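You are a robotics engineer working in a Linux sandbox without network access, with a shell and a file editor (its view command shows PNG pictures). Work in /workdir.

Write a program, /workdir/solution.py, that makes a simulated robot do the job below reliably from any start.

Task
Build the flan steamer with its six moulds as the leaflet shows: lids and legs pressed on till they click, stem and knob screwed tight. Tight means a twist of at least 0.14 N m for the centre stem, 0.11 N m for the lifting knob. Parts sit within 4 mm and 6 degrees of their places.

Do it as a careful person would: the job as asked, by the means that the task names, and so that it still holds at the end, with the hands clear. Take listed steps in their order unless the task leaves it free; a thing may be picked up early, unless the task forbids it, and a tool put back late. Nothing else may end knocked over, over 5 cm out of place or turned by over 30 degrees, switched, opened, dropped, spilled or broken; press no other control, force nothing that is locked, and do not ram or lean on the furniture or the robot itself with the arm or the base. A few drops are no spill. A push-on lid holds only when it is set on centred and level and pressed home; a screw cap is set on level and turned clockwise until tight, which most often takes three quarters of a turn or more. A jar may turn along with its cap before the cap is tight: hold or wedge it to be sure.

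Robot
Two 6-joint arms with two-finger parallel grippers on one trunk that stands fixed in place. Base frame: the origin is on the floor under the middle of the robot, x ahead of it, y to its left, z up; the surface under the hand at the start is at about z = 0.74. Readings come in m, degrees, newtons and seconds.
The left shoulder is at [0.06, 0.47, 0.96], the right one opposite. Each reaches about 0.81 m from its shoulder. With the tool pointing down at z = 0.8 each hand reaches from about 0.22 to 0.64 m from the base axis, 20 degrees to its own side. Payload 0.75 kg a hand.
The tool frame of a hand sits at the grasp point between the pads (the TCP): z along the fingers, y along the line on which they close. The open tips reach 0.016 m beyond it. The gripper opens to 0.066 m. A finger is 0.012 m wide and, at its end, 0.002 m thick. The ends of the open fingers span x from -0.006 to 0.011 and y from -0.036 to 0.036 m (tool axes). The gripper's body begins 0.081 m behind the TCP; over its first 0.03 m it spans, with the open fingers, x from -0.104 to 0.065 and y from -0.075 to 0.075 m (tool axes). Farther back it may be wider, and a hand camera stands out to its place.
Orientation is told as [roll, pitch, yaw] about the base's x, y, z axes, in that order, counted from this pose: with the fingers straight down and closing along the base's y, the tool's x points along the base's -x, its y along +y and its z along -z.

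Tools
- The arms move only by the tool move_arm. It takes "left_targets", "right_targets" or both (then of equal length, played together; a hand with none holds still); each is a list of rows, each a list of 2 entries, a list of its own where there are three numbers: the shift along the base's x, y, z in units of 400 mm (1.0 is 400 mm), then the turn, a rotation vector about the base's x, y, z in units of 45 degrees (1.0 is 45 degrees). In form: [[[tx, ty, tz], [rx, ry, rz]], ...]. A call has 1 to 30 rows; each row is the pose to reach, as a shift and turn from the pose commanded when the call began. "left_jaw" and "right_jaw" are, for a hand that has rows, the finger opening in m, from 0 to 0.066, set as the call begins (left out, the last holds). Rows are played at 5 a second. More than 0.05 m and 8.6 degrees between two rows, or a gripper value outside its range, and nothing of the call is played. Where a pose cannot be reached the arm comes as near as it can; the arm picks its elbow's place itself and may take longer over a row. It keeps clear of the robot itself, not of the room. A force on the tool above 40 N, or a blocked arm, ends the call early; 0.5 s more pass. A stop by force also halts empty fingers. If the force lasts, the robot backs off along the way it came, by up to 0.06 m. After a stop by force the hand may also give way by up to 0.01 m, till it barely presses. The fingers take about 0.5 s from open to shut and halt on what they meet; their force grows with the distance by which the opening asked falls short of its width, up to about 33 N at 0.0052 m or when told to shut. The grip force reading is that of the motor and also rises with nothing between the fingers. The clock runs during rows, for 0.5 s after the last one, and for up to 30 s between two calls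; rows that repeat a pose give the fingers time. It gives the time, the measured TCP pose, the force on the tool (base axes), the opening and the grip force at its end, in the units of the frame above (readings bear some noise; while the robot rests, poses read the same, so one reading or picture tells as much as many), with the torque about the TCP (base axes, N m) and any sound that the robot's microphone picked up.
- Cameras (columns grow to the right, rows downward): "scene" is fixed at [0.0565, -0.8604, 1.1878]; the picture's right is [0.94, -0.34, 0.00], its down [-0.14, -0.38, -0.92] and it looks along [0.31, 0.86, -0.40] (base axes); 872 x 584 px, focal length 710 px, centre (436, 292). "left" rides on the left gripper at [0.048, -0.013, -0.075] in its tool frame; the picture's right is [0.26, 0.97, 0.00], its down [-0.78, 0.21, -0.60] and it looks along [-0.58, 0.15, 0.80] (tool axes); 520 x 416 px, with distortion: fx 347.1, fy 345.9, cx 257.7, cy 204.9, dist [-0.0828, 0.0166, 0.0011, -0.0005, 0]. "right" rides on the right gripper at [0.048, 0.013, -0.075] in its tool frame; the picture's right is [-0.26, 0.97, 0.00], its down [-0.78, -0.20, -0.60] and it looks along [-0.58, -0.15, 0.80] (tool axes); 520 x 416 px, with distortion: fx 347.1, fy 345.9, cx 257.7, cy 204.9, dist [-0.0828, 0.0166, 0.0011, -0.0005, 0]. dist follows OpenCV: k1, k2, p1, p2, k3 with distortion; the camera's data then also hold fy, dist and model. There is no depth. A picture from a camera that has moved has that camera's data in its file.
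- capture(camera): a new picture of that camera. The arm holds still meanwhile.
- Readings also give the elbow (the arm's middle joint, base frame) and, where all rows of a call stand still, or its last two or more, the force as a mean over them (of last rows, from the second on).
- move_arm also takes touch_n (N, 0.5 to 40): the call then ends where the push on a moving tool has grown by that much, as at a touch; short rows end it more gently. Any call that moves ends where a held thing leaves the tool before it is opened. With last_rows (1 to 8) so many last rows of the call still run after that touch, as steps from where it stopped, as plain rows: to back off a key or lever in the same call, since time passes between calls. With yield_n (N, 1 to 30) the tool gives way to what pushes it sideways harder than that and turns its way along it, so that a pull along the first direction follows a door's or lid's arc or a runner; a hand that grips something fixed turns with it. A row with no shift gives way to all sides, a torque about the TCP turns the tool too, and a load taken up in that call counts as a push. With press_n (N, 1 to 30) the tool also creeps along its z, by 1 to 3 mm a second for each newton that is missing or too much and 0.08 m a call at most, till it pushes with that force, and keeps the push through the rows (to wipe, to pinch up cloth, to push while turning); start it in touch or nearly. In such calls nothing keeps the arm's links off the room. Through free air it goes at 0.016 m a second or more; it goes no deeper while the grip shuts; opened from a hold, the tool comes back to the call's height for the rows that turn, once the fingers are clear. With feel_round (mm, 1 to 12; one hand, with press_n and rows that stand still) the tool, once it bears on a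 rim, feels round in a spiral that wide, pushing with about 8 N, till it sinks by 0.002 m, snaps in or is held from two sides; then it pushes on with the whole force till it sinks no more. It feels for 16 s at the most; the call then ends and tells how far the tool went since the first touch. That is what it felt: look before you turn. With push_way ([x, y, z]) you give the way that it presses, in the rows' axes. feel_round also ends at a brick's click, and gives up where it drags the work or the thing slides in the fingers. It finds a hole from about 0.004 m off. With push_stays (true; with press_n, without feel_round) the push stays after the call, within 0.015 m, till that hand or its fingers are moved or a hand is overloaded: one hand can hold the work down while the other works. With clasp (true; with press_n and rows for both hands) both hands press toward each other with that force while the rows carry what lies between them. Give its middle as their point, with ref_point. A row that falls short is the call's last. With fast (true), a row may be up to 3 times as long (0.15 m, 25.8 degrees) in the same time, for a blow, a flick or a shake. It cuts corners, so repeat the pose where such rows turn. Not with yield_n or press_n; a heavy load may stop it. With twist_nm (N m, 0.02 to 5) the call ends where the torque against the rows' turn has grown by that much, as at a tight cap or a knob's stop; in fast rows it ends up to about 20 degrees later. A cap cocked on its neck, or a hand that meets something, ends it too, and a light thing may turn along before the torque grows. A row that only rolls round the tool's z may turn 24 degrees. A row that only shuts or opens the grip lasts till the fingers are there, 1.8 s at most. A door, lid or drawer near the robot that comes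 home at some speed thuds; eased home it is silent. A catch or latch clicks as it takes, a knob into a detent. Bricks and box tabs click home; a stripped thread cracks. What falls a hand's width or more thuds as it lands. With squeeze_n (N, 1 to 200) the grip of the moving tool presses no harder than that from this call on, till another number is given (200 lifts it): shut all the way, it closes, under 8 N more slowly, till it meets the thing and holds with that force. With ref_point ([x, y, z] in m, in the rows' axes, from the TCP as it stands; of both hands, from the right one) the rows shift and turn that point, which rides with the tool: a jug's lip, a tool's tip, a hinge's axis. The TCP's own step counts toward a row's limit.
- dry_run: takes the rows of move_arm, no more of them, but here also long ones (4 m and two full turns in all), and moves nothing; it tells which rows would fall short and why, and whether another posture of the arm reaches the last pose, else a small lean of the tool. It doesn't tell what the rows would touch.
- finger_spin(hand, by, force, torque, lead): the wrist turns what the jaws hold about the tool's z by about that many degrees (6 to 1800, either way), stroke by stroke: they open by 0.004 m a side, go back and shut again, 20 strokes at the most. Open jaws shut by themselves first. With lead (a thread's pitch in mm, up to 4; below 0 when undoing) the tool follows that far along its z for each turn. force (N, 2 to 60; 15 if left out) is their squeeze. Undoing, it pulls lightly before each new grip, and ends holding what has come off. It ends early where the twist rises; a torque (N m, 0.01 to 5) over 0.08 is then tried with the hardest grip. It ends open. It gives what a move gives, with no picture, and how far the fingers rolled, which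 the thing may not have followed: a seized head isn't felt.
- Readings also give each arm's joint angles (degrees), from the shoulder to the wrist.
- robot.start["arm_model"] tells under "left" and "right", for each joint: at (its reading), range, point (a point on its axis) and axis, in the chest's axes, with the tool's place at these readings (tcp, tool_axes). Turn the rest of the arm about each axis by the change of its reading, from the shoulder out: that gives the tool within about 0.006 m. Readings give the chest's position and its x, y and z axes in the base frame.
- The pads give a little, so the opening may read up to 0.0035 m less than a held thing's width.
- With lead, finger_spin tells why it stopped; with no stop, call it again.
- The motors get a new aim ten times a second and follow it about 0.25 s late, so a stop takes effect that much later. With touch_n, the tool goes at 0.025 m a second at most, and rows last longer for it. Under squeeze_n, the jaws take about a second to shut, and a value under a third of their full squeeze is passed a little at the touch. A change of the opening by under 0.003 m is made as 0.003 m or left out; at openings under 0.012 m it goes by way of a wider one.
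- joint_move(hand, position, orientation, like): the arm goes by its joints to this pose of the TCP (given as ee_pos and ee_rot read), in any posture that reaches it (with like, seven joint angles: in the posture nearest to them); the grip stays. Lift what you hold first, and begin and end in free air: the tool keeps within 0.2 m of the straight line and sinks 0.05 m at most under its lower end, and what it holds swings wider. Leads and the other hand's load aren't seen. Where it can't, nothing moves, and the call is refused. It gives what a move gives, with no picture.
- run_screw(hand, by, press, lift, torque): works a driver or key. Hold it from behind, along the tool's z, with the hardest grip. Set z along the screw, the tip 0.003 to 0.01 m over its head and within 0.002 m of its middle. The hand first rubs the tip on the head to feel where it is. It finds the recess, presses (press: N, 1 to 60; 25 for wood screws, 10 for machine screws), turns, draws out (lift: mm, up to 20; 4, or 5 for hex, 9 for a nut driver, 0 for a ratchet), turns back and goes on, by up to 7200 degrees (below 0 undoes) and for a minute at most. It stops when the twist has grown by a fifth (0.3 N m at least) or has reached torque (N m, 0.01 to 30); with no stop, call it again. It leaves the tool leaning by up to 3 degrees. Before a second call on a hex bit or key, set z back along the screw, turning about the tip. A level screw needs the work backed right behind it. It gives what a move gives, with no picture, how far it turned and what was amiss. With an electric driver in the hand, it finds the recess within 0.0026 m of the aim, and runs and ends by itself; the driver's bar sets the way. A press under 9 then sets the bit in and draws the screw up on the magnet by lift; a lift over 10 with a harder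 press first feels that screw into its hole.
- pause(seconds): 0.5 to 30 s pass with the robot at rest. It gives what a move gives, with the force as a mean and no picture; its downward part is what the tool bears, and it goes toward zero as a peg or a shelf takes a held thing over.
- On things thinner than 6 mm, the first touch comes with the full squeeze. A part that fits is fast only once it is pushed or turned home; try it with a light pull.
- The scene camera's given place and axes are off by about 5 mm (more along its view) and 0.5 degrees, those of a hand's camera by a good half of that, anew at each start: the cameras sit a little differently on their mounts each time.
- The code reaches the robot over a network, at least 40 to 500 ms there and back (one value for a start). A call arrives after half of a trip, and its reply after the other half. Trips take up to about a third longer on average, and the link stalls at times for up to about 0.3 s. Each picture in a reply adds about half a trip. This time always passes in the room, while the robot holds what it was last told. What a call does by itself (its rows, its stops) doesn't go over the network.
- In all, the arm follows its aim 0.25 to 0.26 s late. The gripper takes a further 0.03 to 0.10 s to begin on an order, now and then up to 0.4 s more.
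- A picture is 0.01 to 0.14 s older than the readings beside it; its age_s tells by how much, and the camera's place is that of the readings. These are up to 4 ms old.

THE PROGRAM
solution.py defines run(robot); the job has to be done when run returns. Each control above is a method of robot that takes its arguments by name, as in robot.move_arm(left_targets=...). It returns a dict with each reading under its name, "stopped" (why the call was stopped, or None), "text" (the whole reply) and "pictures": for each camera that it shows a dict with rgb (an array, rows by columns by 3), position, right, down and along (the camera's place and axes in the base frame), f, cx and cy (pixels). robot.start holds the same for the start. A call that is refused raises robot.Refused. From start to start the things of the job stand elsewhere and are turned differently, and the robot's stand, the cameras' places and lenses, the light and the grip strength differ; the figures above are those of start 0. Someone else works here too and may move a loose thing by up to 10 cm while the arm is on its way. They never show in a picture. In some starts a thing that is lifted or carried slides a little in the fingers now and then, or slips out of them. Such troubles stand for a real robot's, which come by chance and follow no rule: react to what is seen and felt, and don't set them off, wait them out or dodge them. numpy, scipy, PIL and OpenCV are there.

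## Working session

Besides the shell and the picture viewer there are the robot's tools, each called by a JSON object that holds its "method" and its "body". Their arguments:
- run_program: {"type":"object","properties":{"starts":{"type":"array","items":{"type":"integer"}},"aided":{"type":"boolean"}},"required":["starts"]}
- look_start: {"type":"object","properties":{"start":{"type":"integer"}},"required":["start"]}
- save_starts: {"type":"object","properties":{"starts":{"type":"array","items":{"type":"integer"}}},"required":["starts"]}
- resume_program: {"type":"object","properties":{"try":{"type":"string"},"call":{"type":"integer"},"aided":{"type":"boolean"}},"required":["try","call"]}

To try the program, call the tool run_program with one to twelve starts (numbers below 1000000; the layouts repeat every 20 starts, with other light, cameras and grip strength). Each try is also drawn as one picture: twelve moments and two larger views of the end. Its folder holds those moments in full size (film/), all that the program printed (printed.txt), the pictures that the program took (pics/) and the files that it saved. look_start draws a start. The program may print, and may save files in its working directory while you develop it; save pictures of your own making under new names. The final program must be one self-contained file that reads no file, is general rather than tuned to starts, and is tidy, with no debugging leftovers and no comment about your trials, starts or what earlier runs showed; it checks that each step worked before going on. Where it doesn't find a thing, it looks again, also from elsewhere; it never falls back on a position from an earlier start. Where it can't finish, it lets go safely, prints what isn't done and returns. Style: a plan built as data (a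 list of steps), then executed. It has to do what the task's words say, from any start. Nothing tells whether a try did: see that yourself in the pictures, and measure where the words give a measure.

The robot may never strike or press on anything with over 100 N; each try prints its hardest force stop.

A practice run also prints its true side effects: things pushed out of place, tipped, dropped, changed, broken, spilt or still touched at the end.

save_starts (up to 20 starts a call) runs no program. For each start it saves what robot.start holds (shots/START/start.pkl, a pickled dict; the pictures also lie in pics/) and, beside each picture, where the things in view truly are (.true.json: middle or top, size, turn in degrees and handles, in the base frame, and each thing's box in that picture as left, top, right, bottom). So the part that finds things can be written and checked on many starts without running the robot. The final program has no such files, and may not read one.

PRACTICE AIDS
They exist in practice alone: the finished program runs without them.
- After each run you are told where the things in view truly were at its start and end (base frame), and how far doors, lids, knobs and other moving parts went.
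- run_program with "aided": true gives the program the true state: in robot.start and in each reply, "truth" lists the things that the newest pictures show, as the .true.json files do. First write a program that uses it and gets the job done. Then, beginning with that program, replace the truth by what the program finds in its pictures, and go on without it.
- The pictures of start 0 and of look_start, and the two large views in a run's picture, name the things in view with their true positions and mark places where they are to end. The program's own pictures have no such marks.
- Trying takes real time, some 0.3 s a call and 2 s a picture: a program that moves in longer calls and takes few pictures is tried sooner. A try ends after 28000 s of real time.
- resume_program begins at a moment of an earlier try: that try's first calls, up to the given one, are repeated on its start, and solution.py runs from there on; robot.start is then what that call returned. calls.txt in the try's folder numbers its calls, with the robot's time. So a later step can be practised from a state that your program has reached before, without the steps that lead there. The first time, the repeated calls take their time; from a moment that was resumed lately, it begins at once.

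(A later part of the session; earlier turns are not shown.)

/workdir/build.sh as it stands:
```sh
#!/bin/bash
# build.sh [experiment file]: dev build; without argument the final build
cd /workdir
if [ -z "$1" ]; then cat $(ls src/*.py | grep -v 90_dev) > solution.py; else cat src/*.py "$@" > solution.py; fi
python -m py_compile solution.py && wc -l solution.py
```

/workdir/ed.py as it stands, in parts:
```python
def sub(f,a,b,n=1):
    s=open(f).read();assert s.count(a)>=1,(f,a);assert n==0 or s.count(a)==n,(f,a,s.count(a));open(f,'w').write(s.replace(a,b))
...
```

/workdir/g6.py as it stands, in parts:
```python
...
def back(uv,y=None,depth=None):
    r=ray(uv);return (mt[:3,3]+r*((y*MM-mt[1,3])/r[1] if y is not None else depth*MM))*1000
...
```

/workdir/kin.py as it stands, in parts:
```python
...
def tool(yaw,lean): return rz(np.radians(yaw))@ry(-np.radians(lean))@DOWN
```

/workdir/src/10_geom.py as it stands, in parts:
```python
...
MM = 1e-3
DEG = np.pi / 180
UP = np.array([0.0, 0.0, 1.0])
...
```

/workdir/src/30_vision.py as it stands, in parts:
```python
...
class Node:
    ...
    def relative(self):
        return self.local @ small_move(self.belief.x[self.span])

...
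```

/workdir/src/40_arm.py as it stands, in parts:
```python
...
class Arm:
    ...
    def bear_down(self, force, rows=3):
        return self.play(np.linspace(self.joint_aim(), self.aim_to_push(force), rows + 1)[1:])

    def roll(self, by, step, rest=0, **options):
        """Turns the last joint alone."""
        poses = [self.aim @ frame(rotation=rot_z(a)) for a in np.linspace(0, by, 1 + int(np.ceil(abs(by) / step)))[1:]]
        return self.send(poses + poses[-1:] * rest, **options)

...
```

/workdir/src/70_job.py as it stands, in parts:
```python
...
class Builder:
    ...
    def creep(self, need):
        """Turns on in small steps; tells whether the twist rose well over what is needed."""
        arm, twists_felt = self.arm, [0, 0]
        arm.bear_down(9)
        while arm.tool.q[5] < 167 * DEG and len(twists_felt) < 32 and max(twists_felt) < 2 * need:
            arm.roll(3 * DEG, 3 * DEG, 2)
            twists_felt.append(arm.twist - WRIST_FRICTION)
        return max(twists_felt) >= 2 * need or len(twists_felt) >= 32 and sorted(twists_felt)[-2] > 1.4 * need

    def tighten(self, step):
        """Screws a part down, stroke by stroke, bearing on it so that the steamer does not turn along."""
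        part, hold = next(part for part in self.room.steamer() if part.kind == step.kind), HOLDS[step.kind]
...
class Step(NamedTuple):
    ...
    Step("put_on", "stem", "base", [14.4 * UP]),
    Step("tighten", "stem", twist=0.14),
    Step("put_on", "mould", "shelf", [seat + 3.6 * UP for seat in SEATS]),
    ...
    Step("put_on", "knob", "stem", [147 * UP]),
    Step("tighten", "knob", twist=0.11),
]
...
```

```bash
cd /workdir; cat src/30_vision.py
```

```text
# ---------------------------------------------------------------- pictures

def sample(image, uv):
    """The image's values at pixel positions of any shape; zero outside it."""
    flat = uv.reshape(-1, 2).astype(np.float32)
    count, width = len(flat), 4096 if len(flat) > 4096 else max(len(flat), 1)
    flat = np.resize(flat, (max(1, -(-count // width)), width, 2))
    values = cv2.remap(image, flat, None, cv2.INTER_LINEAR)
    return values.reshape(-1, *image.shape[2:])[:count].reshape(uv.shape[:-1] + image.shape[2:])


def picture_pose(picture):
    axes = np.c_[picture["right"], picture["down"], picture["along"]]
    return frame(picture["position"], Rotation.from_matrix(axes).as_matrix())


class View:
    """One picture, with its lens, its edge maps and the node that carries the camera."""

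    def __init__(self, picture, camera, opening):
        self.camera = camera
        self.reading = picture_pose(picture) @ inverse(camera.local)
        self.rgb = np.asarray(picture["rgb"])
        self.focal = np.array([picture["f"], picture.get("fy", picture["f"])])
        self.centre = np.array([picture["cx"], picture["cy"]])
        self.dist = np.array(picture.get("dist", np.zeros(5)))
        levels = np.sqrt(cv2.GaussianBlur(self.rgb.astype(np.float32), (0, 0), 0.7) + 12) * 22
        gx, gy = cv2.Scharr(levels, -1, 1, 0) / 32, cv2.Scharr(levels, -1, 0, 1) / 32
        self.tensor = np.dstack([(gx * gx).sum(2), (gx * gy).sum(2), (gy * gy).sum(2)])
        self.floor = max(3.0, 1.6 * np.sqrt(np.median(self.tensor[..., 0] + self.tensor[..., 2])))
        self.clear = np.pad(np.ones(np.subtract(self.rgb.shape[:2], 6), np.float32), 3)
        self.opening = opening

    def recalled(self):
        """Sets the arm's reading to the one that it had for this picture."""
        self.camera.parent.read(self.reading)
        return self

    def project(self, points, pose=None):
        pose = self.camera.pose() if pose is None else pose
        local = (points - pose[:3, 3]) @ pose[:3, :3]
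        depth = np.maximum(local[..., 2], MM)
        x, y = np.clip(local[..., 0] / depth, -1.6, 1.6), np.clip(local[..., 1] / depth, -1.6, 1.6)
        k1, k2, p1, p2 = self.dist[:4]
        r2 = x * x + y * y
        radial = 1 + r2 * (k1 + r2 * k2)
        return np.stack([x * radial + 2 * p1 * x * y + p2 * (r2 + 2 * x * x),
                         y * radial + p1 * (r2 + 2 * y * y) + 2 * p2 * x * y], -1) * self.focal + self.centre

    def shows(self, points):
        """Which points are in the picture and not behind a finger."""
        uv = self.project(points)
        between_pads = np.abs(apply(inverse(self.camera.parent.pose()), points)[:, 1]) < self.opening / 2 + 2 * MM
        inside = ((uv > 3) & (uv < np.subtract(self.rgb.shape[1::-1], 4))).all(1)
        return np.where(between_pads, inside, sample(self.clear, uv) > 0.99)

    def project_edges(self, points, tangents, pose=None):
        """Pixel positions and unit normals of edge points."""
        pose = self.camera.pose() if pose is None else pose
        uv = self.project(points, pose)
        along = self.project(points + 1e-4 * tangents, pose) - uv
        along /= norm(along)[..., None] + 1e-12
        return uv, np.stack([along[..., 1], -along[..., 0]], -1)

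    @functools.lru_cache(maxsize=6)
    def edge_field(self, blur):
        xx, xy, yy = cv2.split(self.tensor)
        peak = cv2.dilate(xx + yy, np.ones((3, 3), np.uint8))
        weight = self.clear * ((xx + yy) / (peak + 1e-6)) ** 2 / (peak + (1.5 * self.floor) ** 2)
        field = np.dstack([(xx - yy) * weight, 2 * xy * weight]) * np.hypot(1, 1.5 * blur)
        return cv2.GaussianBlur(field.astype(np.float32), (0, 0), blur)

    def agreement(self, uv, normals, blur):
        """About 1 where the picture has an edge across the normal, 0 in blank or cluttered places."""
        values = sample(self.edge_field(blur), uv)
        nx, ny = normals[..., 0], normals[..., 1]
        return np.minimum(values[..., 0] * (nx * nx - ny * ny) + values[..., 1] * 2 * nx * ny, 1)

    def nearest_edges(self, uv, normals, reach):
        """For each point the offset along its normal to the best edge nearby, and how sure it is."""
        offsets = np.arange(-reach - 0.5, reach + 0.51, 0.5)
        t = sample(self.tensor, uv[:, None] + offsets[:, None] * normals[:, None])
        nx, ny = normals[:, :1], normals[:, 1:]
        across = np.maximum(t[..., 0] * nx * nx + 2 * t[..., 1] * nx * ny + t[..., 2] * ny * ny, 0)
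        aligned = across > 0.75 * (t[..., 0] + t[..., 2])
        g = cv2.blur(np.sqrt(across), (3, 1))
        mid = g[:, 1:-1]
        peaks = (mid > g[:, :-2]) & (mid >= g[:, 2:]) & (mid > self.floor) & aligned[:, 1:-1]
        merit = peaks * np.minimum(mid, 5 * self.floor) * np.exp(-(offsets[1:-1] / reach) ** 2)
        rows, best = np.arange(len(uv)), merit.argmax(1) + 1
        a, b, c = g[rows, best - 1], g[rows, best], g[rows, best + 1]
        offset = offsets[best] + np.clip(0.25 * (a - c) / np.minimum(a - 2 * b + c, -1e-6), -0.5, 0.5)
        return offset, (merit.max(1) > 0) * np.minimum(b / (3 * self.floor), 1)


# ---------------------------------------------------------------- what is known, and how well

class Belief:
    """Mean and covariance of small corrections to all poses and to the arms' readings."""

    def __init__(self):
        self.x = np.zeros(0)
        self.cov = np.zeros((0, 0))

    def add(self, sigmas):
        span = slice(len(self.x), len(self.x) + len(sigmas))
        self.x = np.r_[self.x, np.zeros(len(sigmas))]
        self.cov = np.pad(self.cov, (0, len(sigmas)))
        self.loosen(span, sigmas)
        return span

    def loosen(self, span, sigmas):
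        self.cov[span, span] += np.diag(np.square(sigmas))

    def fade(self, span, keep, sigmas):
        """Keeps only this share of what is known about the span."""
        self.x[span] *= keep
        self.cov[span, :] *= keep
        self.cov[:, span] *= keep
        self.loosen(span, np.sqrt(1 - keep ** 2) * np.asarray(sigmas))

    def snapshot(self):
        return self.x.copy(), self.cov.copy()

    def restore(self, snapshot):
        self.x, self.cov = (array.copy() for array in snapshot)

    def solve(self, prior, jacobian, residual, weight):
        """Best state for measurements linearised at the present one, and the covariance it takes off."""
        used = np.flatnonzero(np.abs(jacobian).sum(0))
        j = jacobian[:, used]
        info = j.T @ (j * weight[:, None])
        spread = self.cov[:, used]
        mix = np.linalg.inv(np.eye(len(used)) + info @ spread[used])
        pull = mix @ (j.T @ (weight * (j @ (self.x - prior)[used] - residual)))
        return prior + spread @ pull, spread @ mix @ info @ spread.T, pull @ spread[used] @ pull


def spread(across, along, tip, turn):
    """Sigmas of a pose in its own axes, from mm and degrees."""
    return np.array([across * MM, across * MM, along * MM, tip * DEG, tip * DEG, turn * DEG])


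class Node:
    """A frame that stands in the room or rides on another one."""

    def __init__(self, belief, parent, local, sigmas):
        self.belief, self.parent, self.local = belief, parent, local
        self.span = belief.add(sigmas)

    def relative(self):
        return self.local @ small_move(self.belief.x[self.span])

    def pose(self):
        return self.parent.pose() @ self.relative() if self.parent else self.relative()

    def place(self):
        return self.pose()[:3, 3]

    def jacobian(self):
        j = self.parent.jacobian() if self.parent else np.zeros((6, len(self.belief.x)))
        j[:, self.span] = twists(self.pose())
        return j

    def put(self, parent, local, sigmas):
        self.parent, self.local = parent, local
        self.belief.fade(self.span, 0.0, sigmas)

    def loosen(self, sigmas, about=None):
        """Adds doubt along and about the node's own axes, or those of another frame."""
        mix = np.eye(6) if about is None else twists(inverse(self.pose()) @ about)
        self.belief.cov[self.span, self.span] += mix * np.square(sigmas) @ mix.T


class Part(Node):
    def __init__(self, belief, kind, pose, sigmas):
        super().__init__(belief, None, pose, sigmas)
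        self.kind, self.shape = kind, SHAPES[kind]

    def rides_on(self, node):
        return self is node or isinstance(self.parent, Part) and self.parent.rides_on(node)


class Tool:
    """An arm's true tool frame: the read joints plus fixed offsets, flex under weight, and play."""

    OFFSET = DEG * np.array([1.0, 1.2, 1.8, 3.0, 2.5, 3.0])
    FLEX = DEG * np.array([0.01, 0.8, 1.0, 4.0, 5.0, 0.01])
    PLAY = DEG * np.array([0.05, 0.06, 0.08, 0.15, 0.15, 0.15])

    def __init__(self, belief, shoulder):
        self.belief, self.shoulder = belief, shoulder
        self.offset, self.flex, self.play = (belief.add(s) for s in (self.OFFSET, self.FLEX, self.PLAY))
        self.q = None

    def load(self, q, weight=0):
        """Gravity's torque on the joints, in kg m."""
        pose, axes, points = forward(self.shoulder, q)
        masses = [(0.5, points[2], 2), (0.8, points[3], 3), (0.9, apply(pose, (-0.01, 0, -0.1)), 6), (weight, pose[:3, 3], 3)]
        return sum(mass * (axes * cross(at - points, -UP)).sum(1) * (np.arange(6) < joints)
                   for mass, at, joints in masses)

    def read(self, pose):
        q = joints_for(self.shoulder, pose)
        if self.q is not None:
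            self.belief.fade(self.play, np.exp(-np.abs(q - self.q).max() / (15 * DEG)), self.PLAY)
        self.q, self.torque = q, self.load(q)

    def error(self, torque):
        x = self.belief.x
        return x[self.offset] + x[self.flex] * torque + x[self.play]

    def pose(self):
        return forward(self.shoulder, self.q + self.error(self.torque))[0]

    def jacobian(self):
        _, axes, points = forward(self.shoulder, self.q + self.error(self.torque))
        j = np.zeros((6, len(self.belief.x)))
        j[:, self.offset] = j[:, self.play] = np.c_[np.cross(points, axes), axes].T
        j[:, self.flex] = j[:, self.play] * self.torque
        return j

    def reading_for(self, pose):
        """The joint readings at which the tool truly has this pose."""
        q = joints_for(self.shoulder, pose)
        return q - self.error(self.load(q))


# ---------------------------------------------------------------- fitting edges

def outline(view, part, others=(), pixels=3.0, pose=None):
    """The part's edges that the view can see: points and tangents in its frame, and weights."""
    pose = part.pose() if pose is None else pose
    eye = view.camera.place()
    middle = apply(pose, (0, 0, part.shape.height / 2))
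    step = pixels * norm(eye - middle) / view.focal[0]
    points, tangents, weights = part.shape.edges(apply(inverse(pose), eye), step)
    world = apply(pose, points)
    seen = np.flatnonzero(view.shows(world))
    for thing in [part] + [other for other in others if other is not part]:
        into = inverse(pose if thing is part else thing.pose())
        local, local_eye = apply(into, world[seen]), apply(into, eye)
        size = np.hypot(thing.shape.radius, thing.shape.height / 2)
        ray = local_eye - local
        near = norm(np.cross(ray, local - (0, 0, thing.shape.height / 2))) < size * norm(ray)
        if near.any():
            seen = np.delete(seen, np.flatnonzero(near)[thing.shape.hides(local[near], local_eye)])
    return points[seen], tangents[seen], weights[seen]


def balanced(weights, normals):
    """Weights that sum to one and keep long straight edges from outvoting the rest."""
    alike = normals @ normals.T
    for _ in range(4):
        alike *= alike
    weights = weights / np.sqrt(alike @ weights + 1e-3)
    return weights / weights.sum()


def edge_rows(view, node, points, tangents):
    """Pixels and normals of a node's edge points, and how each pixel moves with the state."""
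    pose, camera = node.pose(), view.camera.pose()
    world = apply(pose, points)
    uv, normals = view.project_edges(world, tangents @ pose[:3, :3].T, camera)
    slope = ((view.project(world + 1e-5 * np.eye(3)[:, None], camera) - uv) * normals).sum(2).T / 1e-5
    return uv, normals, np.c_[slope, np.cross(world, slope)] @ (node.jacobian() - view.camera.jacobian())


def refine(view, outlines, prior, reaches=(3, 2, 2, 1.5, 1.5)):
    """Moves the state till the outlines lie on edges. Gives each node's share of matched edge,
    the covariance this takes off, and how surprising the new state is."""
    belief = view.camera.belief
    for reach in reaches:
        rows, shares = [], {}
        for node, (points, tangents, weights) in outlines.items():
            uv, normals, jacobian = edge_rows(view, node, points, tangents)
            offset, sure = view.nearest_edges(uv, normals, reach)
            trust = weights * sure * min(1.0, 120 / weights.sum())
            rows.append((jacobian, -offset, trust / (1 + (2.5 * offset / reach) ** 2)))
            shares[node] = balanced(weights, normals) @ ((sure > 0) & (np.abs(offset) < 0.9))
        belief.x, gain, surprise = belief.solve(prior, *(np.concatenate(column) for column in zip(*rows)))
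    return shares, gain, surprise


def best_shift(view, uv, normals, weights, reach, blur):
    """The shift of an outline in the picture, within reach, that puts most of it on edges."""
    steps = np.arange(-int(reach / blur), int(reach / blur) + 1) * blur
    shifts = np.stack(np.meshgrid(steps, steps), -1).reshape(-1, 2)
    scores = view.agreement(uv + shifts[:, None], normals, blur) @ weights / weights.sum()
    return scores.max(), shifts[scores.argmax()]


def search(view, outlines, prior, tries):
    """Tries states drawn from the belief, each slid to where it matches best; gives the best few."""
    belief = view.camera.belief
    thin = max(1, sum(len(o[0]) for o in outlines.values()) // 130)
    rows = [(*edge_rows(view, node, o[0][::thin], o[1][::thin]), o[2][::thin]) for node, o in outlines.items()]
    uv, normals, jacobian, weights = (np.concatenate(column) for column in zip(*rows))
    used = np.flatnonzero(np.abs(jacobian).sum(0))
    values, vectors = np.linalg.eigh(belief.cov[np.ix_(used, used)])
    root = vectors * np.sqrt(np.maximum(values, 0))
    doubt = norm(jacobian[:, used] @ root).max()
    blur = 1.0 if doubt < 6 else 2.0
    dice = np.random.default_rng(0)
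    found = []
    for k in range(tries if doubt > 1.5 else 1):
        draw = root @ dice.normal(size=len(used)) * (k > 0)
        slide = np.linalg.lstsq(normals, jacobian[:, used] @ draw, rcond=None)[0]
        moved = uv + normals * (jacobian[:, used] @ draw - normals @ slide)[:, None]
        score, shift = best_shift(view, moved, normals, weights, np.clip(3 * doubt, 2, 60), blur)
        found.append((score, ((moved + shift - uv) * normals).sum(1)))
    found.sort(key=lambda entry: -entry[0])
    return [belief.solve(prior, jacobian, -offsets, weights)[0] for _, offsets in found[:4]]


def fit(view, parts, others=(), need=0.55, tries=16):
    """Fits parts that hang together to a view; see fit_outlines."""
    def outlines():
        seen = {part: outline(view, part, others) for part in parts}
        return {part: o for part, o in seen.items() if o[2].sum() > 8}

    return fit_outlines(view, outlines, need, tries)


def fit_outlines(view, outlines, need, tries):
    """Changes the belief only if the outlines match the view well enough.
    Gives the share of them that matched, or None if too little of them is in view."""
    belief = view.camera.belief
    prior = belief.x.copy()

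    def total(seen, shares):
        return np.average([shares[p] for p in seen], weights=[seen[p][2].sum() for p in seen])

    seen = outlines()
    if sum(o[2].sum() for o in seen.values()) < 15:
        return None
    results = []
    for belief.x in search(view, seen, prior, tries):
        shares, _, surprise = refine(view, seen, prior, (4, 3, 2, 1.5))
        results.append((total(seen, shares) - 0.003 * surprise, belief.x))
    belief.x = max(results, key=lambda entry: entry[0])[1]
    seen = outlines() or seen
    shares, gain, surprise = refine(view, seen, prior, (2, 1.5, 1.5))
    share = total(seen, shares) - 0.003 * max(0, surprise - 20)
    if share < need:
        belief.x = prior
    else:
        belief.cov = belief.cov - (gain + gain.T) / 2
    return share
```

```bash
cd /workdir; cat src/35_finding.py src/50_room.py src/90_dev.py; cat p1.py
```

```text
# ---------------------------------------------------------------- finding parts on the table

GRID = 2 * MM
CELL = 20
MAP = np.stack(np.meshgrid(0.16 + GRID * np.arange(19 * CELL), -0.72 + GRID * np.arange(36 * CELL), [TRAY_Z - MM],
                           indexing="ij"), -1)[:, :, 0]
SEAT = Shape([(0, 0, [(0, 7, 0), (26, 7, 0.4), (26.1, 17, 1), (24, 17, 0), (23, 16, 0.4), (23, 10.6, 0.7), (0, 10.6, 0)])])


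def evidence(view, shape, area, rest=np.eye(4)):
    """For each place of the map within area: how much of the shape's outline there lies on edges,
    and how much of it is in view. rest is how the shape lies on that place."""
    camera = view.camera.pose()
    eye = camera[:3, 3]
    result = np.zeros((2, *MAP.shape[:2]), np.float32)
    for i, j in itertools.product(range(0, MAP.shape[0], CELL), range(0, MAP.shape[1], CELL)):
        cell = np.s_[i:i + CELL, j:j + CELL]
        middle = MAP[cell].mean((0, 1))
        scale = view.focal[0] / norm(middle - eye)
        if not area[cell].any() or scale < 550 or (middle - eye) @ camera[:3, 2] < 0.6 * norm(middle - eye):
            continue
        pose = shifted(rest, middle)
        local_eye = apply(inverse(pose), eye)
        points, tangents, weights = shape.edges(local_eye, max(4 / scale, 3 * MM))
        seen = ~shape.hides(points, local_eye)
        points = apply(pose, points[seen])
        uv, normals = view.project_edges(points, tangents[seen] @ pose[:3, :3].T, camera)
        weights = balanced(weights[seen], normals)
        slopes = (view.project(points + MM * np.eye(3)[:2, None], camera) - uv) / MM
        uv = (uv + np.tensordot((MAP[cell] - middle)[..., :2], slopes, 1)).astype(np.float32)
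        blur = np.clip(round(1.5 * scale * GRID) / 2, 1.5, 3.0)
        result[(0, *cell)] = view.agreement(uv, normals, blur) @ weights
        result[(1, *cell)] = sample(view.clear, uv) @ weights
    return result


def score_map(views, shape, area, rest=np.eye(4)):
    """How well the views together show the shape at each place: about 0.6 where it is, 0.2 elsewhere."""
    matched = seen = 0
    for view in views:
        maps = evidence(view.recalled(), shape, area, rest)
        matched, seen = matched + cv2.dilate(maps[0], np.ones((3, 3), np.uint8)), seen + maps[1]
    return area * matched / (seen + 0.3)


def spider_map(seats):
    """From the score of single seats, the best score of three round each place, and their turn."""
    seats = cv2.dilate(seats, np.ones((3, 3), np.uint8))
    best, turns = np.zeros((2, *seats.shape))
    for turn in np.arange(-60, 60, 3) * DEG:
        scores = sum(np.roll(seats, -np.round((rot_z(turn) @ seat)[:2] * MM / GRID).astype(int), (0, 1)) for seat in SEATS) / 3
        best, turns = np.maximum(scores, best), np.where(scores > best, turn, turns)
    return best, turns


def peaks(scores, count, apart):
    """The map's best places, as (score, index), no two of them nearer than apart."""
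    scores, found = cv2.GaussianBlur(scores.astype(np.float32), (0, 0), 0.8), []
    for _ in range(count):
        index = np.unravel_index(scores.argmax(), scores.shape)
        found.append((scores[index], index))
        scores[norm(MAP - MAP[index]) < apart] = 0
    return found


def table_picture(views):
    """The table's colours from above, one pixel for each place of the map."""
    layers = []
    for view in views:
        camera = view.recalled().camera.pose()
        uv, rays = view.project(MAP), MAP - camera[:3, 3]
        seen = (sample(view.clear, uv) > 0.99) & (rays @ camera[:3, 2] > 0.6 * norm(rays))
        layers.append(np.where(seen[..., None], sample(cv2.blur(view.rgb, (3, 3)), uv), np.int16(256)))
    layers = np.sort(layers, 0)
    middle = (layers < 256).sum(0, keepdims=True) // 2
    return np.take_along_axis(layers, middle, 0)[0] % 256.0


def patches(mask, least_area):
    """Convex outlines of the mask's large patches, as (column, row) corners, largest first."""
    mask = cv2.morphologyEx(mask.astype(np.uint8), cv2.MORPH_OPEN, np.ones((5, 5), np.uint8))
    found = cv2.findContours(mask, cv2.RETR_EXTERNAL, cv2.CHAIN_APPROX_SIMPLE)[0]
    return [cv2.convexHull(c)[:, 0] for c in sorted(found, key=cv2.contourArea, reverse=True)
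            if cv2.contourArea(c) * GRID ** 2 > least_area]


def depth_inside(outlines):
    """For each place of the map, how far inside the outlines it is; below zero outside."""
    mask = np.zeros(MAP.shape[:2], np.uint8)
    for corners in outlines:
        cv2.fillConvexPoly(mask, corners.round().astype(np.int32), 1)
    return GRID * (cv2.distanceTransform(mask, cv2.DIST_L2, 5) - cv2.distanceTransform(1 - mask, cv2.DIST_L2, 5))


def on_map(layer, points):
    return sample(layer, ((points - MAP[0, 0]) / GRID)[..., 1::-1])


# ---------------------------------------------------------------- the room

COUNTS = {"base": 1, "shelf": 1, "lid": 6, "mould": 6, "stem": 1, "knob": 1, "leg": 3}


def doubt(kind, across, along, tip, turn):
    """Sigmas of a part's pose; the turn of a round part does not count."""
    return spread(across, along, tip, turn if kind in ("base", "shelf", "knob") else 0.001)


def around(point, radius):
    return norm((MAP - point)[..., :2]) < radius


class Room:
    """What has been found: the parts, the trays and the leaflet."""

    def __init__(self, belief):
        self.belief = belief
        self.lost = [Part(belief, kind, np.eye(4), np.zeros(6)) for kind, n in COUNTS.items() for _ in range(n)]
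        self.base = self.lost[0]
        self.parts = []
        self.last_seen = {}
        self.in_tray = self.in_table = -np.ones(MAP.shape[:2], np.float32)
        self.leaflet = frame((0.6, 0, TABLE_Z)), 0.3

    def steamer(self):
        return [part for part in self.parts if part.rides_on(self.base)]

    def loose(self, kind):
        return [part for part in self.parts if part.kind == kind and part.parent is None]

    def forget(self, part):
        self.last_seen[part.kind] = part.place()
        part.put(None, part.pose(), np.zeros(6))
        self.parts.remove(part)
        self.lost.insert(0, part)

    def read_table(self, views):
        """Finds the blue trays, the table between them, and the foot of the white leaflet."""
        red, _, blue = cv2.split(table_picture(views) + 1)
        blueness = (blue - red) / (blue + red)
        trays = [cv2.boxPoints(cv2.minAreaRect(corners)) for corners in patches(blueness > 0.12, 0.025)[:2]]
        if len(trays) < 2:
            raise Trouble("the two trays were not found")
        self.in_tray = depth_inside(trays)
        self.in_table = depth_inside([cv2.convexHull(np.vstack(trays))])
        table = MAP[self.in_table > 0]
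        wood = np.median(blueness[(self.in_table > 0) & (self.in_tray < 0)])
        behind = (self.in_table < 0) & (MAP[..., 0] > table[:, 0].mean())
        self.leaflet = frame((table[:, 0].max() + 0.06, table[:, 1].mean(), TABLE_Z)), 0.3
        for corners in patches(behind & (blueness > wood / 2) & (red > 70), 0.01)[:1]:
            ends = MAP[tuple(cv2.approxPolyDP(corners, 5, True)[:, 0, ::-1].T)]
            left, right = max(zip(ends, np.roll(ends, 1, 0)), key=lambda pair: pair[0][1] - pair[1][1])
            self.leaflet = frame((left + right) / 2, rot_z(bearing(left - right) - np.pi / 2)), norm(left - right) / 2

    def floor(self, point):
        """The height of what a thing stands on there, and how sure that is in mm."""
        depth = on_map(self.in_tray, point)
        return (TRAY_Z if depth > 0 else TABLE_Z), (0.3 if abs(depth) > 0.012 else 2.0)

    def columns(self, without=None):
        """The parts as upright columns: x, y, top, radius."""
        found = [np.zeros((0, 4))]
        for part in self.parts:
            if part is not without:
                pose, radii = part.pose(), part.shape.discs[:, 3]
                tops = apply(pose, part.shape.discs[:, :3]) + np.outer(radii * np.sin(tilt(pose)), UP)
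                found.append(np.c_[tops, radii])
        return np.vstack(found)

    def gaps(self, without=None):
        """For each place of the map, how far it is to the nearest part."""
        free = np.ones(MAP.shape[:2], np.uint8)
        for x, y, _, radius in (self.columns(without) - (*MAP[0, 0], 0)) / GRID:
            cv2.circle(free, (round(y), round(x)), round(radius), 0, -1)
        return GRID * cv2.distanceTransform(free, cv2.DIST_L2, 5)

    def best_spot(self, allowed, cost):
        """The pose on the table or a tray at the allowed place of least cost."""
        if not allowed.any():
            raise Trouble("there is no free place on the table")
        point = MAP[allowed][cost[allowed].argmin()]
        return frame((*point[:2], self.floor(point)[0]))

    def candidates(self, kind, views, area, count):
        if kind in ("base", "shelf"):
            wider = cv2.dilate(area.astype(np.uint8), np.ones((55, 55), np.uint8)) > 0
            scores, turns = spider_map(score_map(views, SEAT, wider))
        else:
            scores, turns = score_map(views, SHAPES[kind], area), np.zeros(area.shape)
        return [frame((*MAP[index][:2], self.floor(MAP[index])[0]), rot_z(turns[index] + more * DEG))
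                for score, index in peaks(scores * area, count, 0.015) if score > 0.1
                for more in ((0, 15, 30) if kind == "knob" else (0,))]

    def try_at(self, part, pose, views, across):
        """Fits the part near a pose to the views; gives how well they bear it out."""
        part.put(None, pose, doubt(part.kind, across, self.floor(pose[:3, 3])[1], 0.1, 5))
        shares = [fit(view.recalled(), [part], self.parts, 0.5, int(4 * across)) for view in views]
        shares = [share for share in shares if share is not None]
        return sum(shares) / (len(shares) + 0.15)

    def calibrate(self, views):
        """Finds the base between the trays in the view that shows it best, and learns from the other
        views of it how far the arms are from their readings."""
        between = (self.in_tray < -0.02) & (self.in_table > -0.04)
        known, trials = self.belief.snapshot(), []
        for view in views:
            for pose in self.candidates("base", [view], between, 2):
                share = self.try_at(self.base, pose, [view], 20)
                trials.append((share * (on_map(self.in_tray, self.base.place()) < 0), pose, view))
                self.belief.restore(known)
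            if any(share > 0.8 for share, _, _ in trials):
                break
        for _, pose, first in sorted(trials, key=lambda trial: -trial[0])[:4]:
            self.try_at(self.base, pose, [first], 20)
            matched = [first]
            for view in views * 2:
                if view not in matched and (fit(view.recalled(), [self.base], need=0.6, tries=60) or 0) >= 0.6:
                    matched.append(view)
            if all(sum(view.camera is other.camera for view in matched) >= 2 for other in views):
                self.parts.append(self.lost.pop(0))
                return
            self.belief.restore(known)
        raise Trouble("the base was not found")

    def locate(self, kind, views, area):
        """Looks in the views for the lost parts of a kind. Gives the likeliest places that it turned down."""
        lost = [part for part in self.lost if part.kind == kind]
        room = min(SHAPES[kind].radius, 0.03) - 5 * MM
        poses = self.candidates(kind, views, area & (self.gaps() > room), 2 * len(lost) + 4) if lost else []
        tried = [(1.0, pose) for pose in poses]
        for need in (0.68, 0.52):
            waiting, tried = sorted(tried, key=lambda entry: -entry[0]), []
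            for share, pose in waiting:
                if not lost or on_map(self.gaps(), pose[:3, 3]) < room:
                    continue
                known = self.belief.snapshot()
                share = self.try_at(lost[0], pose, views, 3) if share > need else share
                if share > need and on_map(self.gaps(), lost[0].place()) > room:
                    self.lost.remove(lost[0])
                    self.parts.append(lost.pop(0))
                else:
                    self.belief.restore(known)
                    tried.append((share, pose))
        return [pose[:3, 3] for _, pose in tried[:3]]
# ---------------------------------------------------------------- DEV ONLY
import pickle, time, traceback, os, functools
np.set_printoptions(precision=1,suppress=True,linewidth=190)
class Recorder:
    def __init__(s, robot):
        s.robot=robot; s.start=robot.start; s.Refused=robot.Refused; s.log=[]; s.n=0; s.t=0; s.truth=None; s.first=0
    def __getattr__(s, name):
        def call(**kw):
            r=getattr(s.robot,name)(**kw); s.n+=1; s.t=r.get('t',s.t)
            q=dict(r); q['pictures']={c:{**p,'rgb':cv2.imencode('.webp',np.asarray(p['rgb']),[cv2.IMWRITE_WEBP_QUALITY,90])[1]} for c,p in r.get('pictures',{}).items()}
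            s.log.append((name,dict(kw),q))
            extra=[l for l in r['text'].split('\n') if not l.startswith(('t:','left_','right_','chest','taken')) and "joints allow" not in l and not l.startswith("stops so far")]
            if extra or r['stopped']: print('  #%d'%s.n,name,'STOP' if r['stopped'] else '',r['stopped'] or '',' | '.join(extra)[:200])
            return r
        return call
    def save(s):
        pickle.dump(({**s.start,'pictures':{}},s.log,s.first),open('rec.pkl','wb'))
def draw(view,parts,others=None,k=1,crop=None,flip=True):
    im=cv2.resize(np.ascontiguousarray(view.rgb[...,::-1]),None,fx=k,fy=k,interpolation=cv2.INTER_CUBIC);U=[]
    for c in cv2.findContours((view.clear<.5).astype(np.uint8),cv2.RETR_LIST,cv2.CHAIN_APPROX_SIMPLE)[0]: cv2.polylines(im,[(c*k).astype(np.int32)],True,(0,0,160))
    for p in parts:
        o=outline(view,p,parts if others is None else others,3.0)
        if len(o[0])==0: continue
        uv=(view.project(apply(p.pose(),o[0]))+.5)*k-.5;U.append(uv)
        for u in uv.round().astype(int):
            if 0<=u[0]<im.shape[1] and 0<=u[1]<im.shape[0]: im[u[1]:u[1]+1+(k>2),u[0]:u[0]+1+(k>2)]=(0,255,0)
    if crop and U:
        U=np.vstack(U);c=(U.min(0)+U.max(0))/2
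        im=cv2.getRectSubPix(im,crop,(float(round(c[0])),float(round(c[1]))))
    return im[::-1,::-1].copy() if flip else im
class Dev: robot=None; builder=None; step=0; resume=None; saving=True; stop_after=99; limit=4000; maps={}
def _ids():
    d={id(v):('g',k) for k,v in globals().items() if isinstance(v,type) and v.__module__==Arm.__module__}
    d.update({id(v):('s',k) for k,v in SHAPES.items()}); d[id(Dev.robot)]=('r',0)
    r=Dev.builder.room
    if True: d[id(r.in_tray)]=('m',0); d[id(r.in_table)]=('m',1)
    return d
def save_state():
    if not Dev.saving: return
    ids=_ids()
    class P(pickle.Pickler):
        def persistent_id(s,o): return ids.get(id(o))
    r=Dev.builder.room
    if r.in_tray is not None and not os.path.exists('maps.pkl'): pickle.dump((r.in_tray,r.in_table),open('maps.pkl','wb'))
    with open('state%d.pkl'%Dev.robot.n,'wb') as f: P(f).dump((Dev.builder,Dev.step,Dev.robot.n))
def load_state(path,robot):
    maps=pickle.load(open(os.path.dirname(path)+'/maps.pkl','rb'))
    class U(pickle.Unpickler):
        def persistent_load(s,i): return {'g':lambda:globals()[i[1]],'s':lambda:SHAPES[i[1]],'r':lambda:robot,'m':lambda:maps[i[1]]}[i[0]]()
    Dev.builder,Dev.step,robot.n=U(open(path,'rb')).load(); robot.first=robot.n
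    return Dev.builder
def say(*a): print('%4d %4.0fs'%(Dev.robot.n,Dev.robot.t),*a,flush=True)
def hook(cls,name,before=None,after=None):
    f=getattr(cls,name)
    @functools.wraps(f)
    def g(*a,**k):
        if before and Dev.robot: before(*a,**k)
        r=f(*a,**k)
        if after and Dev.robot: after(r,*a,**k)
        return r
    setattr(cls,name,g)
def mm(p): return (np.asarray(p)/MM).round(1)
def grip_text(part,grip):
    a=(part.pose()@grip)[:3,:3];yaw=bearing(a[:,1])-np.pi/2
    return 'yaw %.0f lean %.0f'%(wrap(yaw)/DEG,np.arcsin(a[:,2]@rot_z(yaw)[:,0])/DEG)
def _step(b,step):
    Dev.step=[i for i,s in enumerate(PLAN) if s is step][0]; say('=====',step.action,step.kind,'cpu %.0f'%time.process_time())
    if Dev.step>Dev.stop_after: raise Trouble('dev stop')
    if Dev.step: save_state()
def _look(v,arm):
    v.n=Dev.robot.n
    if Dev.robot.t>Dev.limit: raise KeyboardInterrupt
def _sight(r,b,view,parts,sig,*a,**k):
    say('   sight',parts[0].kind,len(parts),'s%.1f'%(sig[0]/MM),None if r is None else '%.2f'%r,mm(parts[0].relative()[:3,3]))
    if Dev.saving: cv2.imwrite('v%04d.jpg'%view.n,draw(view,[p for p in b.room.parts if p in parts or p is b.arm.load or p.rides_on(b.room.base)],b.room.parts))
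def _parts(r,b,*a):
    for k in COUNTS: print('   ',k,*[(p.place()[:2]/MM).round().astype(int) for p in b.room.parts if p.kind==k])
    print('    lost',[p.kind for p in b.room.lost],'leaflet',mm(b.room.leaflet[0][:2,3]),'%.0f %.2f'%(bearing(b.room.leaflet[0][:,0])/DEG,b.room.leaflet[1]))
hook(Builder,'__init__',after=lambda r,b,*a:setattr(Dev,'builder',b))
hook(Builder,'carry_out',_step)
hook(Arm,'look',after=_look)
hook(Builder,'sight',after=_sight)
hook(Builder,'survey',after=_parts)
hook(Builder,'fetch',lambda b,*a:save_state())
hook(Builder,'search',lambda b,kind,spots:say('SEARCH',kind,mm(spots[0]) if len(spots) else None))
hook(Builder,'take',lambda b,part,grip:say('take',part.kind,b.arm.hand,mm(part.place()),grip_text(part,grip)))
hook(Builder,'close_on',after=lambda r,b,h:say('  closed %.1f'%(b.arm.width/MM)))
hook(Builder,'insert',lambda b,slot:say(' insert',mm(slot.place()),grip_text(b.arm.load,inverse(b.arm.load.relative()))),
     lambda r,b,slot:say('  in',mm(b.arm.load.place()-slot.place()),'tilt %.1f'%(tilt(b.arm.load.pose())/DEG),'push %.1f'%b.arm.push))
hook(Builder,'set_down',lambda b,spot:say(' set_down',mm(spot[:3,3])))
hook(Arm,'settle',after=lambda r,a,pose,point,*k:say('  settled',mm(apply(a.pose(),point)-apply(pose,point)),'q',(a.tool.q/DEG).round().astype(int)))
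hook(Arm,'bear_down',after=lambda r,a,force,*k:force and say('   bear %d push %.1f z %.1f'%(force,a.push,a.pose()[2,3]/MM)))
hook(Arm,'roll',after=lambda r,a,by,*k,**kw:say('   roll %.0f q6 %.0f twist %.2f push %.0f z %.1f'%(by/DEG,a.tool.q[5]/DEG,a.twist,a.push,a.pose()[2,3]/MM)))
hook(Builder,'check_seated',after=lambda r,b,part,local:say('  seated',mm((inverse(local)@part.relative())[:3,3])))
final_run=run
def run(robot):
    Dev.robot=robot=Recorder(robot)
    with open('log.txt','w') as f, contextlib.redirect_stdout(f):
        try:
            if Dev.resume:
                b=load_state(Dev.resume,robot)
                try:
                    for step in PLAN[Dev.step:]: b.carry_out(step)
                    print('The steamer is built.')
                finally: b.stand_back()
            else: final_run(robot)
        except BaseException: traceback.print_exc(file=f)
        say('END cpu %.0f'%time.process_time())
    L=[l[:90] for l in open('log.txt').read().splitlines() if not l.startswith(' ') and not l[:1].isdigit()]
    print('\n'.join(L if len(L)<8 else L[:4]+['...%d'%len(L)]+L[-3:]))
    if Dev.saving: robot.save()
"""Offline planner test on the 20 layouts."""
from dev import *
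import io,contextlib
class Fake:
    def __init__(s,n): s.start=pickle.load(open('shots/%d/start.pkl'%n,'rb'))
def go(n):
  with contextlib.redirect_stdout(io.StringIO()) as o:
    T=truth(n);b=Builder(Fake(n));room=b.room;dice=np.random.default_rng(n)
    off=max([t[1] for t in T if t[0]=='leg'],key=lambda p:p[0])-(.509,-.379,0);off[2]=0
    box=lambda x0,x1,y0,y1:np.array([((np.array([x,y,0])+off-MAP[0,0])/GRID)[1::-1] for x,y in((x0,y0),(x1,y0),(x1,y1),(x0,y1))]).round().astype(np.int32)
    trays=[box(.225,.55,.095,.385),box(.225,.55,-.46,-.165)]
    room.in_tray=depth_inside(trays);room.in_table=depth_inside([cv2.convexHull(np.vstack(trays))[:,0]])
    room.leaflet=frame(off+(.62,-.04,.74)),.205
    for k,c,yaw in T:
        k={'lifting knob':'knob','centre stem':'stem'}.get(k,k)
        p=next((p for p in room.lost if p.kind==k),None)
        if p is None: continue
        p.put(None,frame((*c[:2],room.floor(c)[0]),rot_z((yaw+90)*DEG)),np.zeros(6));room.lost.remove(p);room.parts.append(p)
    print('L%d'%n,'lost',[p.kind for p in room.lost],end=' ')
    for a in b.arms:
        a.camera.local=inverse(a.reading)@picture_pose(a.robot.start['pictures'][a.hand])
        def follow(poses,a=a,**k):
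            for p in poses:
                if a.tool.reading_for(p)[2]<25*DEG: print('!reach',end=' ')
            a.reading=poses[-1];a.tool.read(poses[-1]);a.width=a.width
        a.follow=follow;a.set_jaw=lambda w,rows=2,a=a:setattr(a,'width',w);follow([hand_pose(a,*REST)])
    def take(part,grip):
        a=b.arm;b.travel(shifted(part.pose()@grip,HOVER*UP),HOLDS[part.kind].opening*MM);a.go(part.pose()@grip)
        print(part.kind[:2]+a.hand[0].upper()+grip_text(part,grip).split()[-1],end=' ')
        part.put(a.tool,inverse(a.pose())@part.pose(),np.zeros(6));a.load=part;b.rise(.025)
    def put(slot):
        a=b.arm;part=a.load;turn=Planner(room,a,part).best_turn(part,slot.pose());slot=Slot(slot.carrier,slot.local@turn)
        g=slot.pose()@inverse(part.relative());b.travel(shifted(g,(HOLDS[part.kind].entries[0]+22)*MM*UP));a.go(g)
        part.put(slot.carrier,slot.local,np.zeros(6));a.load=None;b.rise(.035)
    b.take=take;b.set_down=lambda spot:(print('down',(spot[:2,3]/MM).round().astype(int),end=' '),put(Slot(None,spot)))
    t0=time.time()
    try:
        b.set_up(None)
        for step in PLAN:
            if step.action=='put_on':
                while slots:=b.open_slots(step): put(b.fetch(step.kind,slots))
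            if step.action=='tighten':
                p=[p for p in room.parts if p.kind==step.kind][0]
                print('q3',[int(a.tool.reading_for(frame(p.place())@grip_pose(HOLDS[p.kind],0,0,0))[2]/DEG) for a in b.arms],end=' ')
    except Exception as e: print('FAIL',repr(e),traceback.format_exc()[-300:] if not isinstance(e,Trouble) else '',end=' ')
    print('%.0fs'%(time.time()-t0),end='')
  return o.getvalue()
if __name__=='__main__':
    from multiprocessing import Pool
    for o in Pool(2).imap(go,[int(x) for x in sys.argv[1:]] or range(20)): print(o)
```

```bash
cd /workdir; cat ed.py dev.py st.py; sed -i 's/turn=Planner(room,a,part).best_turn(part,slot.pose())/turn=b.turn_for(slot.pose())/' p1.py; ./build.sh ex/none.py; time python p1.py 2>&1 | cut -c1-260
```

```text
def sub(f,a,b,n=1):
    s=open(f).read();assert s.count(a)>=1,(f,a);assert n==0 or s.count(a)==n,(f,a,s.count(a));open(f,'w').write(s.replace(a,b))
G,S,V,F,A,R,P,J,D=['/workdir/src/'+n+'.py' for n in '10_geom 20_shapes 30_vision 35_finding 40_arm 50_room 60_planning 70_job 90_dev'.split()]
import glob,pickle,sys,time,json,os
for f in sorted(glob.glob('/workdir/src/*.py')): exec(compile(open(f).read(),f,'exec'))
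from mont import mont
def load(run):
    d=pickle.load(open(run+'/rec.pkl','rb'));start,log=d[:2];first=d[2] if len(d)>2 else 0
    files=sorted((f for f in glob.glob(run+'/pics/*.png') if not os.path.basename(f).startswith('000')),key=lambda f:int(os.path.basename(f).split('_')[0]))
    pics=[p for n,kw,r in log for p in r['pictures'].values()]
    for i,p in enumerate(pics): p['file']=files[i] if len(files)==len(pics) else None
    return start,[None]*first+log
def unpack(r):
    return {**r,'pictures':{c:{**p,'rgb':cv2.imread(p['file'])[...,::-1].copy() if p['file'] else cv2.imdecode(p['rgb'],1)} for c,p in r['pictures'].items()}}
def truth(s):
    T={};K={'steamer base':'base','pudding mould':'mould','mould lid':'lid','steamer shelf':'shelf','shelf leg':'leg'}
    for f in glob.glob('/workdir/shots/%d/pics/*.true.json'%(s%20)):
        for t in json.load(open(f))['things']: T[tuple(t['centre'])]=(K.get(t['name'],t['name']),np.array(t['centre']),t['yaw'])
    T=list(T.values());l=max([t[1] for t in T if t[0]=='leg'],key=lambda p:p[0])
    return T+[('leg',l+(-.07,0,0),0),('stem',l+(-.12,-.045,0),0),('knob',l+(-.141,.017,0),0)]
class Replay:
    """Gives the recorded replies in order."""
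    class Refused(Exception): pass
    def __init__(s,run,n=0): s.start,s.log=load(run);s.i=n
    def __getattr__(s,name):
        def call(**kw):
            if s.i>=len(s.log) or s.log[s.i][0]!=name: raise KeyboardInterrupt('replay parts at %d'%s.i)
            s.i+=1;return unpack(s.log[s.i-1][2])
        return call
def state(run,n):
    Dev.saving=False;Dev.robot=Recorder(Replay(run,n));return load_state('%s/state%d.pkl'%(run,n),Dev.robot)
import sys,glob,re,collections,numpy as np
np.set_printoptions(precision=1,suppress=True,linewidth=190)
S=collections.defaultdict(list)
num=lambda s:[float(x) for x in re.findall(r'-?\d+\.?\d*',s)]
for f in glob.glob('runs/%s_start*/log.txt'%sys.argv[1]):
    k=None;ns=0;last=None
    for l in open(f):
        m=re.match(r' *\d+ +\d+s (.*)',l)
        if not m:
            if 'heard' in l and last is not None: S[k,'snap'].append(last); 
            continue
        t=m.group(1).strip()
        if t.startswith('====='): k=t.split()[2]
        elif t.startswith('insert'): ns=0
        elif t.startswith('settled'): ns+=1
        elif t.startswith('in ['): S[k,'in xyz tilt push tries'].append(num(t)+[ns])
        elif t.startswith('seated'): S[k,'seated'].append(num(t))
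        elif t.startswith('closed'): S[k,'closed'].append(num(t))
        elif t.startswith('bear'): last=num(t)[:2]
        elif t.startswith('sight') and 'None' not in t:
            w=t.split();S['sight '+w[1],w[3]].append([100*float(w[4])])
for k in sorted(S):
    a=np.array(S[k]);print(*k,len(a),'min',a.min(0),'med',np.median(a,0),'max',a.max(0))
1888 solution.py
L0 lost [] baR0 down [302 -16] moL8 moL0 moL0 liR0 liL0 liR0 leR-8 leR0 leR0 shR0 stR0 q3 [69, 57] moL8 moL4 moL8 liL0 liR0 liL0 knR0 q3 [64, 51] 4s
L1 lost [] baR16 down [310 -16] moL8 moL0 moL0 liR0 liL0 liR0 leR-8 leR0 leR0 shR0 stR0 q3 [68, 55] moL12 moL4 moL4 liL0 liR0 liL0 knR0 q3 [62, 49] 4s
L2 lost [] baR12 down [360 -36] moL16 moL0 moL0 liR0 liL0 liR0 leR-8 leR0 leR0 shR0 stR0 q3 [64, 26] moL20 moL16 moL54 liL-4 liR0 liL4 knR0 q3 [58, 11] 5s
L3 lost [] baR0 down [360 -88] moL30 moL12 moL8 liR0 liL8 liR0 leR-8 leR0 leR0 shR0 stR0 q3 [79, 11] moL36 moL25 moL36 liL12 liR0 liL30 knR0 q3 [74, 11] 4s
L4 lost [] baL16 down [360 -18] moL16 moL0 moL0 liL0 liR-8 liR4 leR-8 leR0 leR0 shR0 stR4 q3 [57, 40] moL16 moL8 moL36 liL0 liL0 liR-4 knR0 q3 [51, 30] 5s
L5 lost [] baR8 down [310 -16] moL8 moL0 moL0 liL0 liR-12 liR0 leR-8 leR0 leR0 shR0 stR0 q3 [68, 55] moL12 moL4 moL4 liL0 liR0 liL0 knR0 q3 [62, 49] 4s
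L6 lost [] baR25 down [360 -18] moL16 moL0 moL0 liR0 liL0 liL12 leR-8 leR0 leR0 shR0 stR4 q3 [58, 40] moL16 moL20 moL36 liR0 liL0 liR-4 knR0 q3 [51, 29] 5s
L7 lost [] baR4 down [302 -18] moL8 moL0 moL0 liR0 liL0 liR0 leR-8 leR0 leR0 shR0 stR0 q3 [70, 56] moL8 moL4 moL4 liL0 liR0 liL0 knR0 q3 [65, 50] 4s
L8 lost [] baL4 down [360  28] moL4 moL0 moL0 liL0 liR0 liL0 leR12 leR12 leR0 shR4 stR12 q3 [33, 61] moL8 moL4 moL12 liR0 liL0 liR-4 knR8 q3 [14, 55] 4s
L9 lost [] baR4 down [310 -18] moL8 moL0 moL0 liR0 liL0 liR0 leR-8 leR0 leR0 shR0 stR0 q3 [68, 55] moL12 moL4 moL36 liL0 liR0 liL0 knR0 q3 [63, 48] 4s
L10 lost [] baR0 down [302 -16] moL8 moL0 moL0 liR-4 liL0 liR0 leR-8 leR0 leR0 shR0 stR0 q3 [69, 57] moL8 moL4 moL4 liL0 liR0 liL0 knR0 q3 [64, 51] 4s
L11 lost [] baR16 down [310 -16] moL8 moL0 moL0 liR0 liL0 liR0 leR-8 leR0 leR0 shR0 stR0 q3 [68, 55] moL12 moL8 moL8 liL0 liR0 liL0 knR0 q3 [62, 49] 4s
L12 lost [] baR0 down [302 -36] moL12 moL0 moL0 liR0 liL0 liR0 leR-8 leR0 leR0 shR0 stR0 q3 [75, 48] moL12 moL4 moL8 liL0 liR0 liL-8 knR0 q3 [71, 40] 4s
L13 lost [] baR8 down [310 -18] moL8 moL0 moL0 liR0 liL0 liR0 leR-8 leR0 leR0 shR0 stR0 q3 [68, 55] moL12 moL4 moL4 liL0 liR0 liL0 knR0 q3 [63, 48] 4s
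L14 lost [] baR8 down [310 -16] moL8 moL0 moL0 liL0 liR0 liR0 leR-8 leR0 leR0 shR0 stR0 q3 [68, 56] moL12 moL4 moL36 liL0 liR0 liL0 knR0 q3 [62, 49] 4s
L15 lost [] baR12 down [310 -16] moL8 moL0 moL0 liR0 liL0 liR0 leR-8 leR0 leR0 shR0 stR0 q3 [68, 55] moL12 moL4 moL4 liL0 liR0 liL0 knR0 q3 [62, 49] 4s
L16 lost [] baR20 down [360 -36] moL16 moL0 moL0 liR0 liL0 liR0 leR-8 leR0 leR0 shR0 stR0 q3 [64, 25] moL20 moL16 moL16 liL0 liR0 liL-4 knR0 q3 [58, 11] 4s
L17 lost [] baL12 down [360  28] moL4 moL0 moL0 liL0 liR0 liL0 leR12 leR12 leR0 shR4 stR12 q3 [33, 61] moL8 moL20 moL20 liR0 liL0 liR0 knR8 q3 [11, 55] 4s
L18 lost [] baL20 down [410  46] moL8 moL0 moL0 liL0 liR8 liL0 leR25 leR20 leR12 shR12 stR25 q3 [11, 54] moL12 moL8 moL48 liR8 liL0 liR12 knR20 q3 [11, 47] 5s
L19 lost [] baR0 down [310 -36] moL12 moL0 moL0 liR0 liL0 liR0 leR-8 leR0 leR0 shR0 stR0 q3 [74, 46] moL16 moL4 moL8 liL0 liR0 liL-8 knR0 q3 [69, 38] 4s
real	0m42.656s
user	1m21.296s
sys	0m2.273s
```

```bash
cd /workdir; python - <<'E'
from ed import *
sub(J,'''            arm.bear_down(9)
            start = arm.tool.q[5]
            tight = not arm.roll(160 * DEG - start, 11 * DEG, twist_nm=0.1) and self.creep(step.twist)
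''','''            arm.bear_down(9)
            start = arm.tool.q[5]
            tight = not arm.roll(160 * DEG - start, 11 * DEG, twist_nm=0.1) and self.creep(step.twist)
            if tight and part.relative()[2, 3] > (step.places[0][2] + 0.75 * hold.rest) * MM:
                print(f"The {part.kind} jams above its place and is turned back.")
                arm.roll(-160 * DEG - arm.tool.q[5], 11 * DEG)
                tight = False
''')
sub(J,'''Step("tighten", "stem", twist=0.14)''','''Step("tighten", "stem", "base", [14.4 * UP], twist=0.14)''')
sub(J,'''Step("tighten", "knob", twist=0.11)''','''Step("tighten", "knob", "stem", [147 * UP], twist=0.11)''')
E
./build.sh ex/none.py; cat ex/none.py; df -h /workdir /tmp | tail -2; du -sh runs
```

```text
1892 solution.py

/dev/vda        252G  2.9G   79G   4% /
/dev/vda        252G  2.9G   79G   4% /
1.4G	runs
```

```bash
cd /workdir; cat > mon.sh <<'E'
#!/bin/bash
while true; do echo "$(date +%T) $(free -m | awk '/Mem/{print $3,$7}') $(ps -eo rss,comm | grep -c python)"; sleep 20; done > /workdir/tmp/mon.txt
E
chmod +x mon.sh; setsid nohup ./mon.sh >/dev/null 2>&1 &
sleep 1; cat /workdir/tmp/mon.txt
```

```text
cat: /workdir/tmp/mon.txt: No such file or directory
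```

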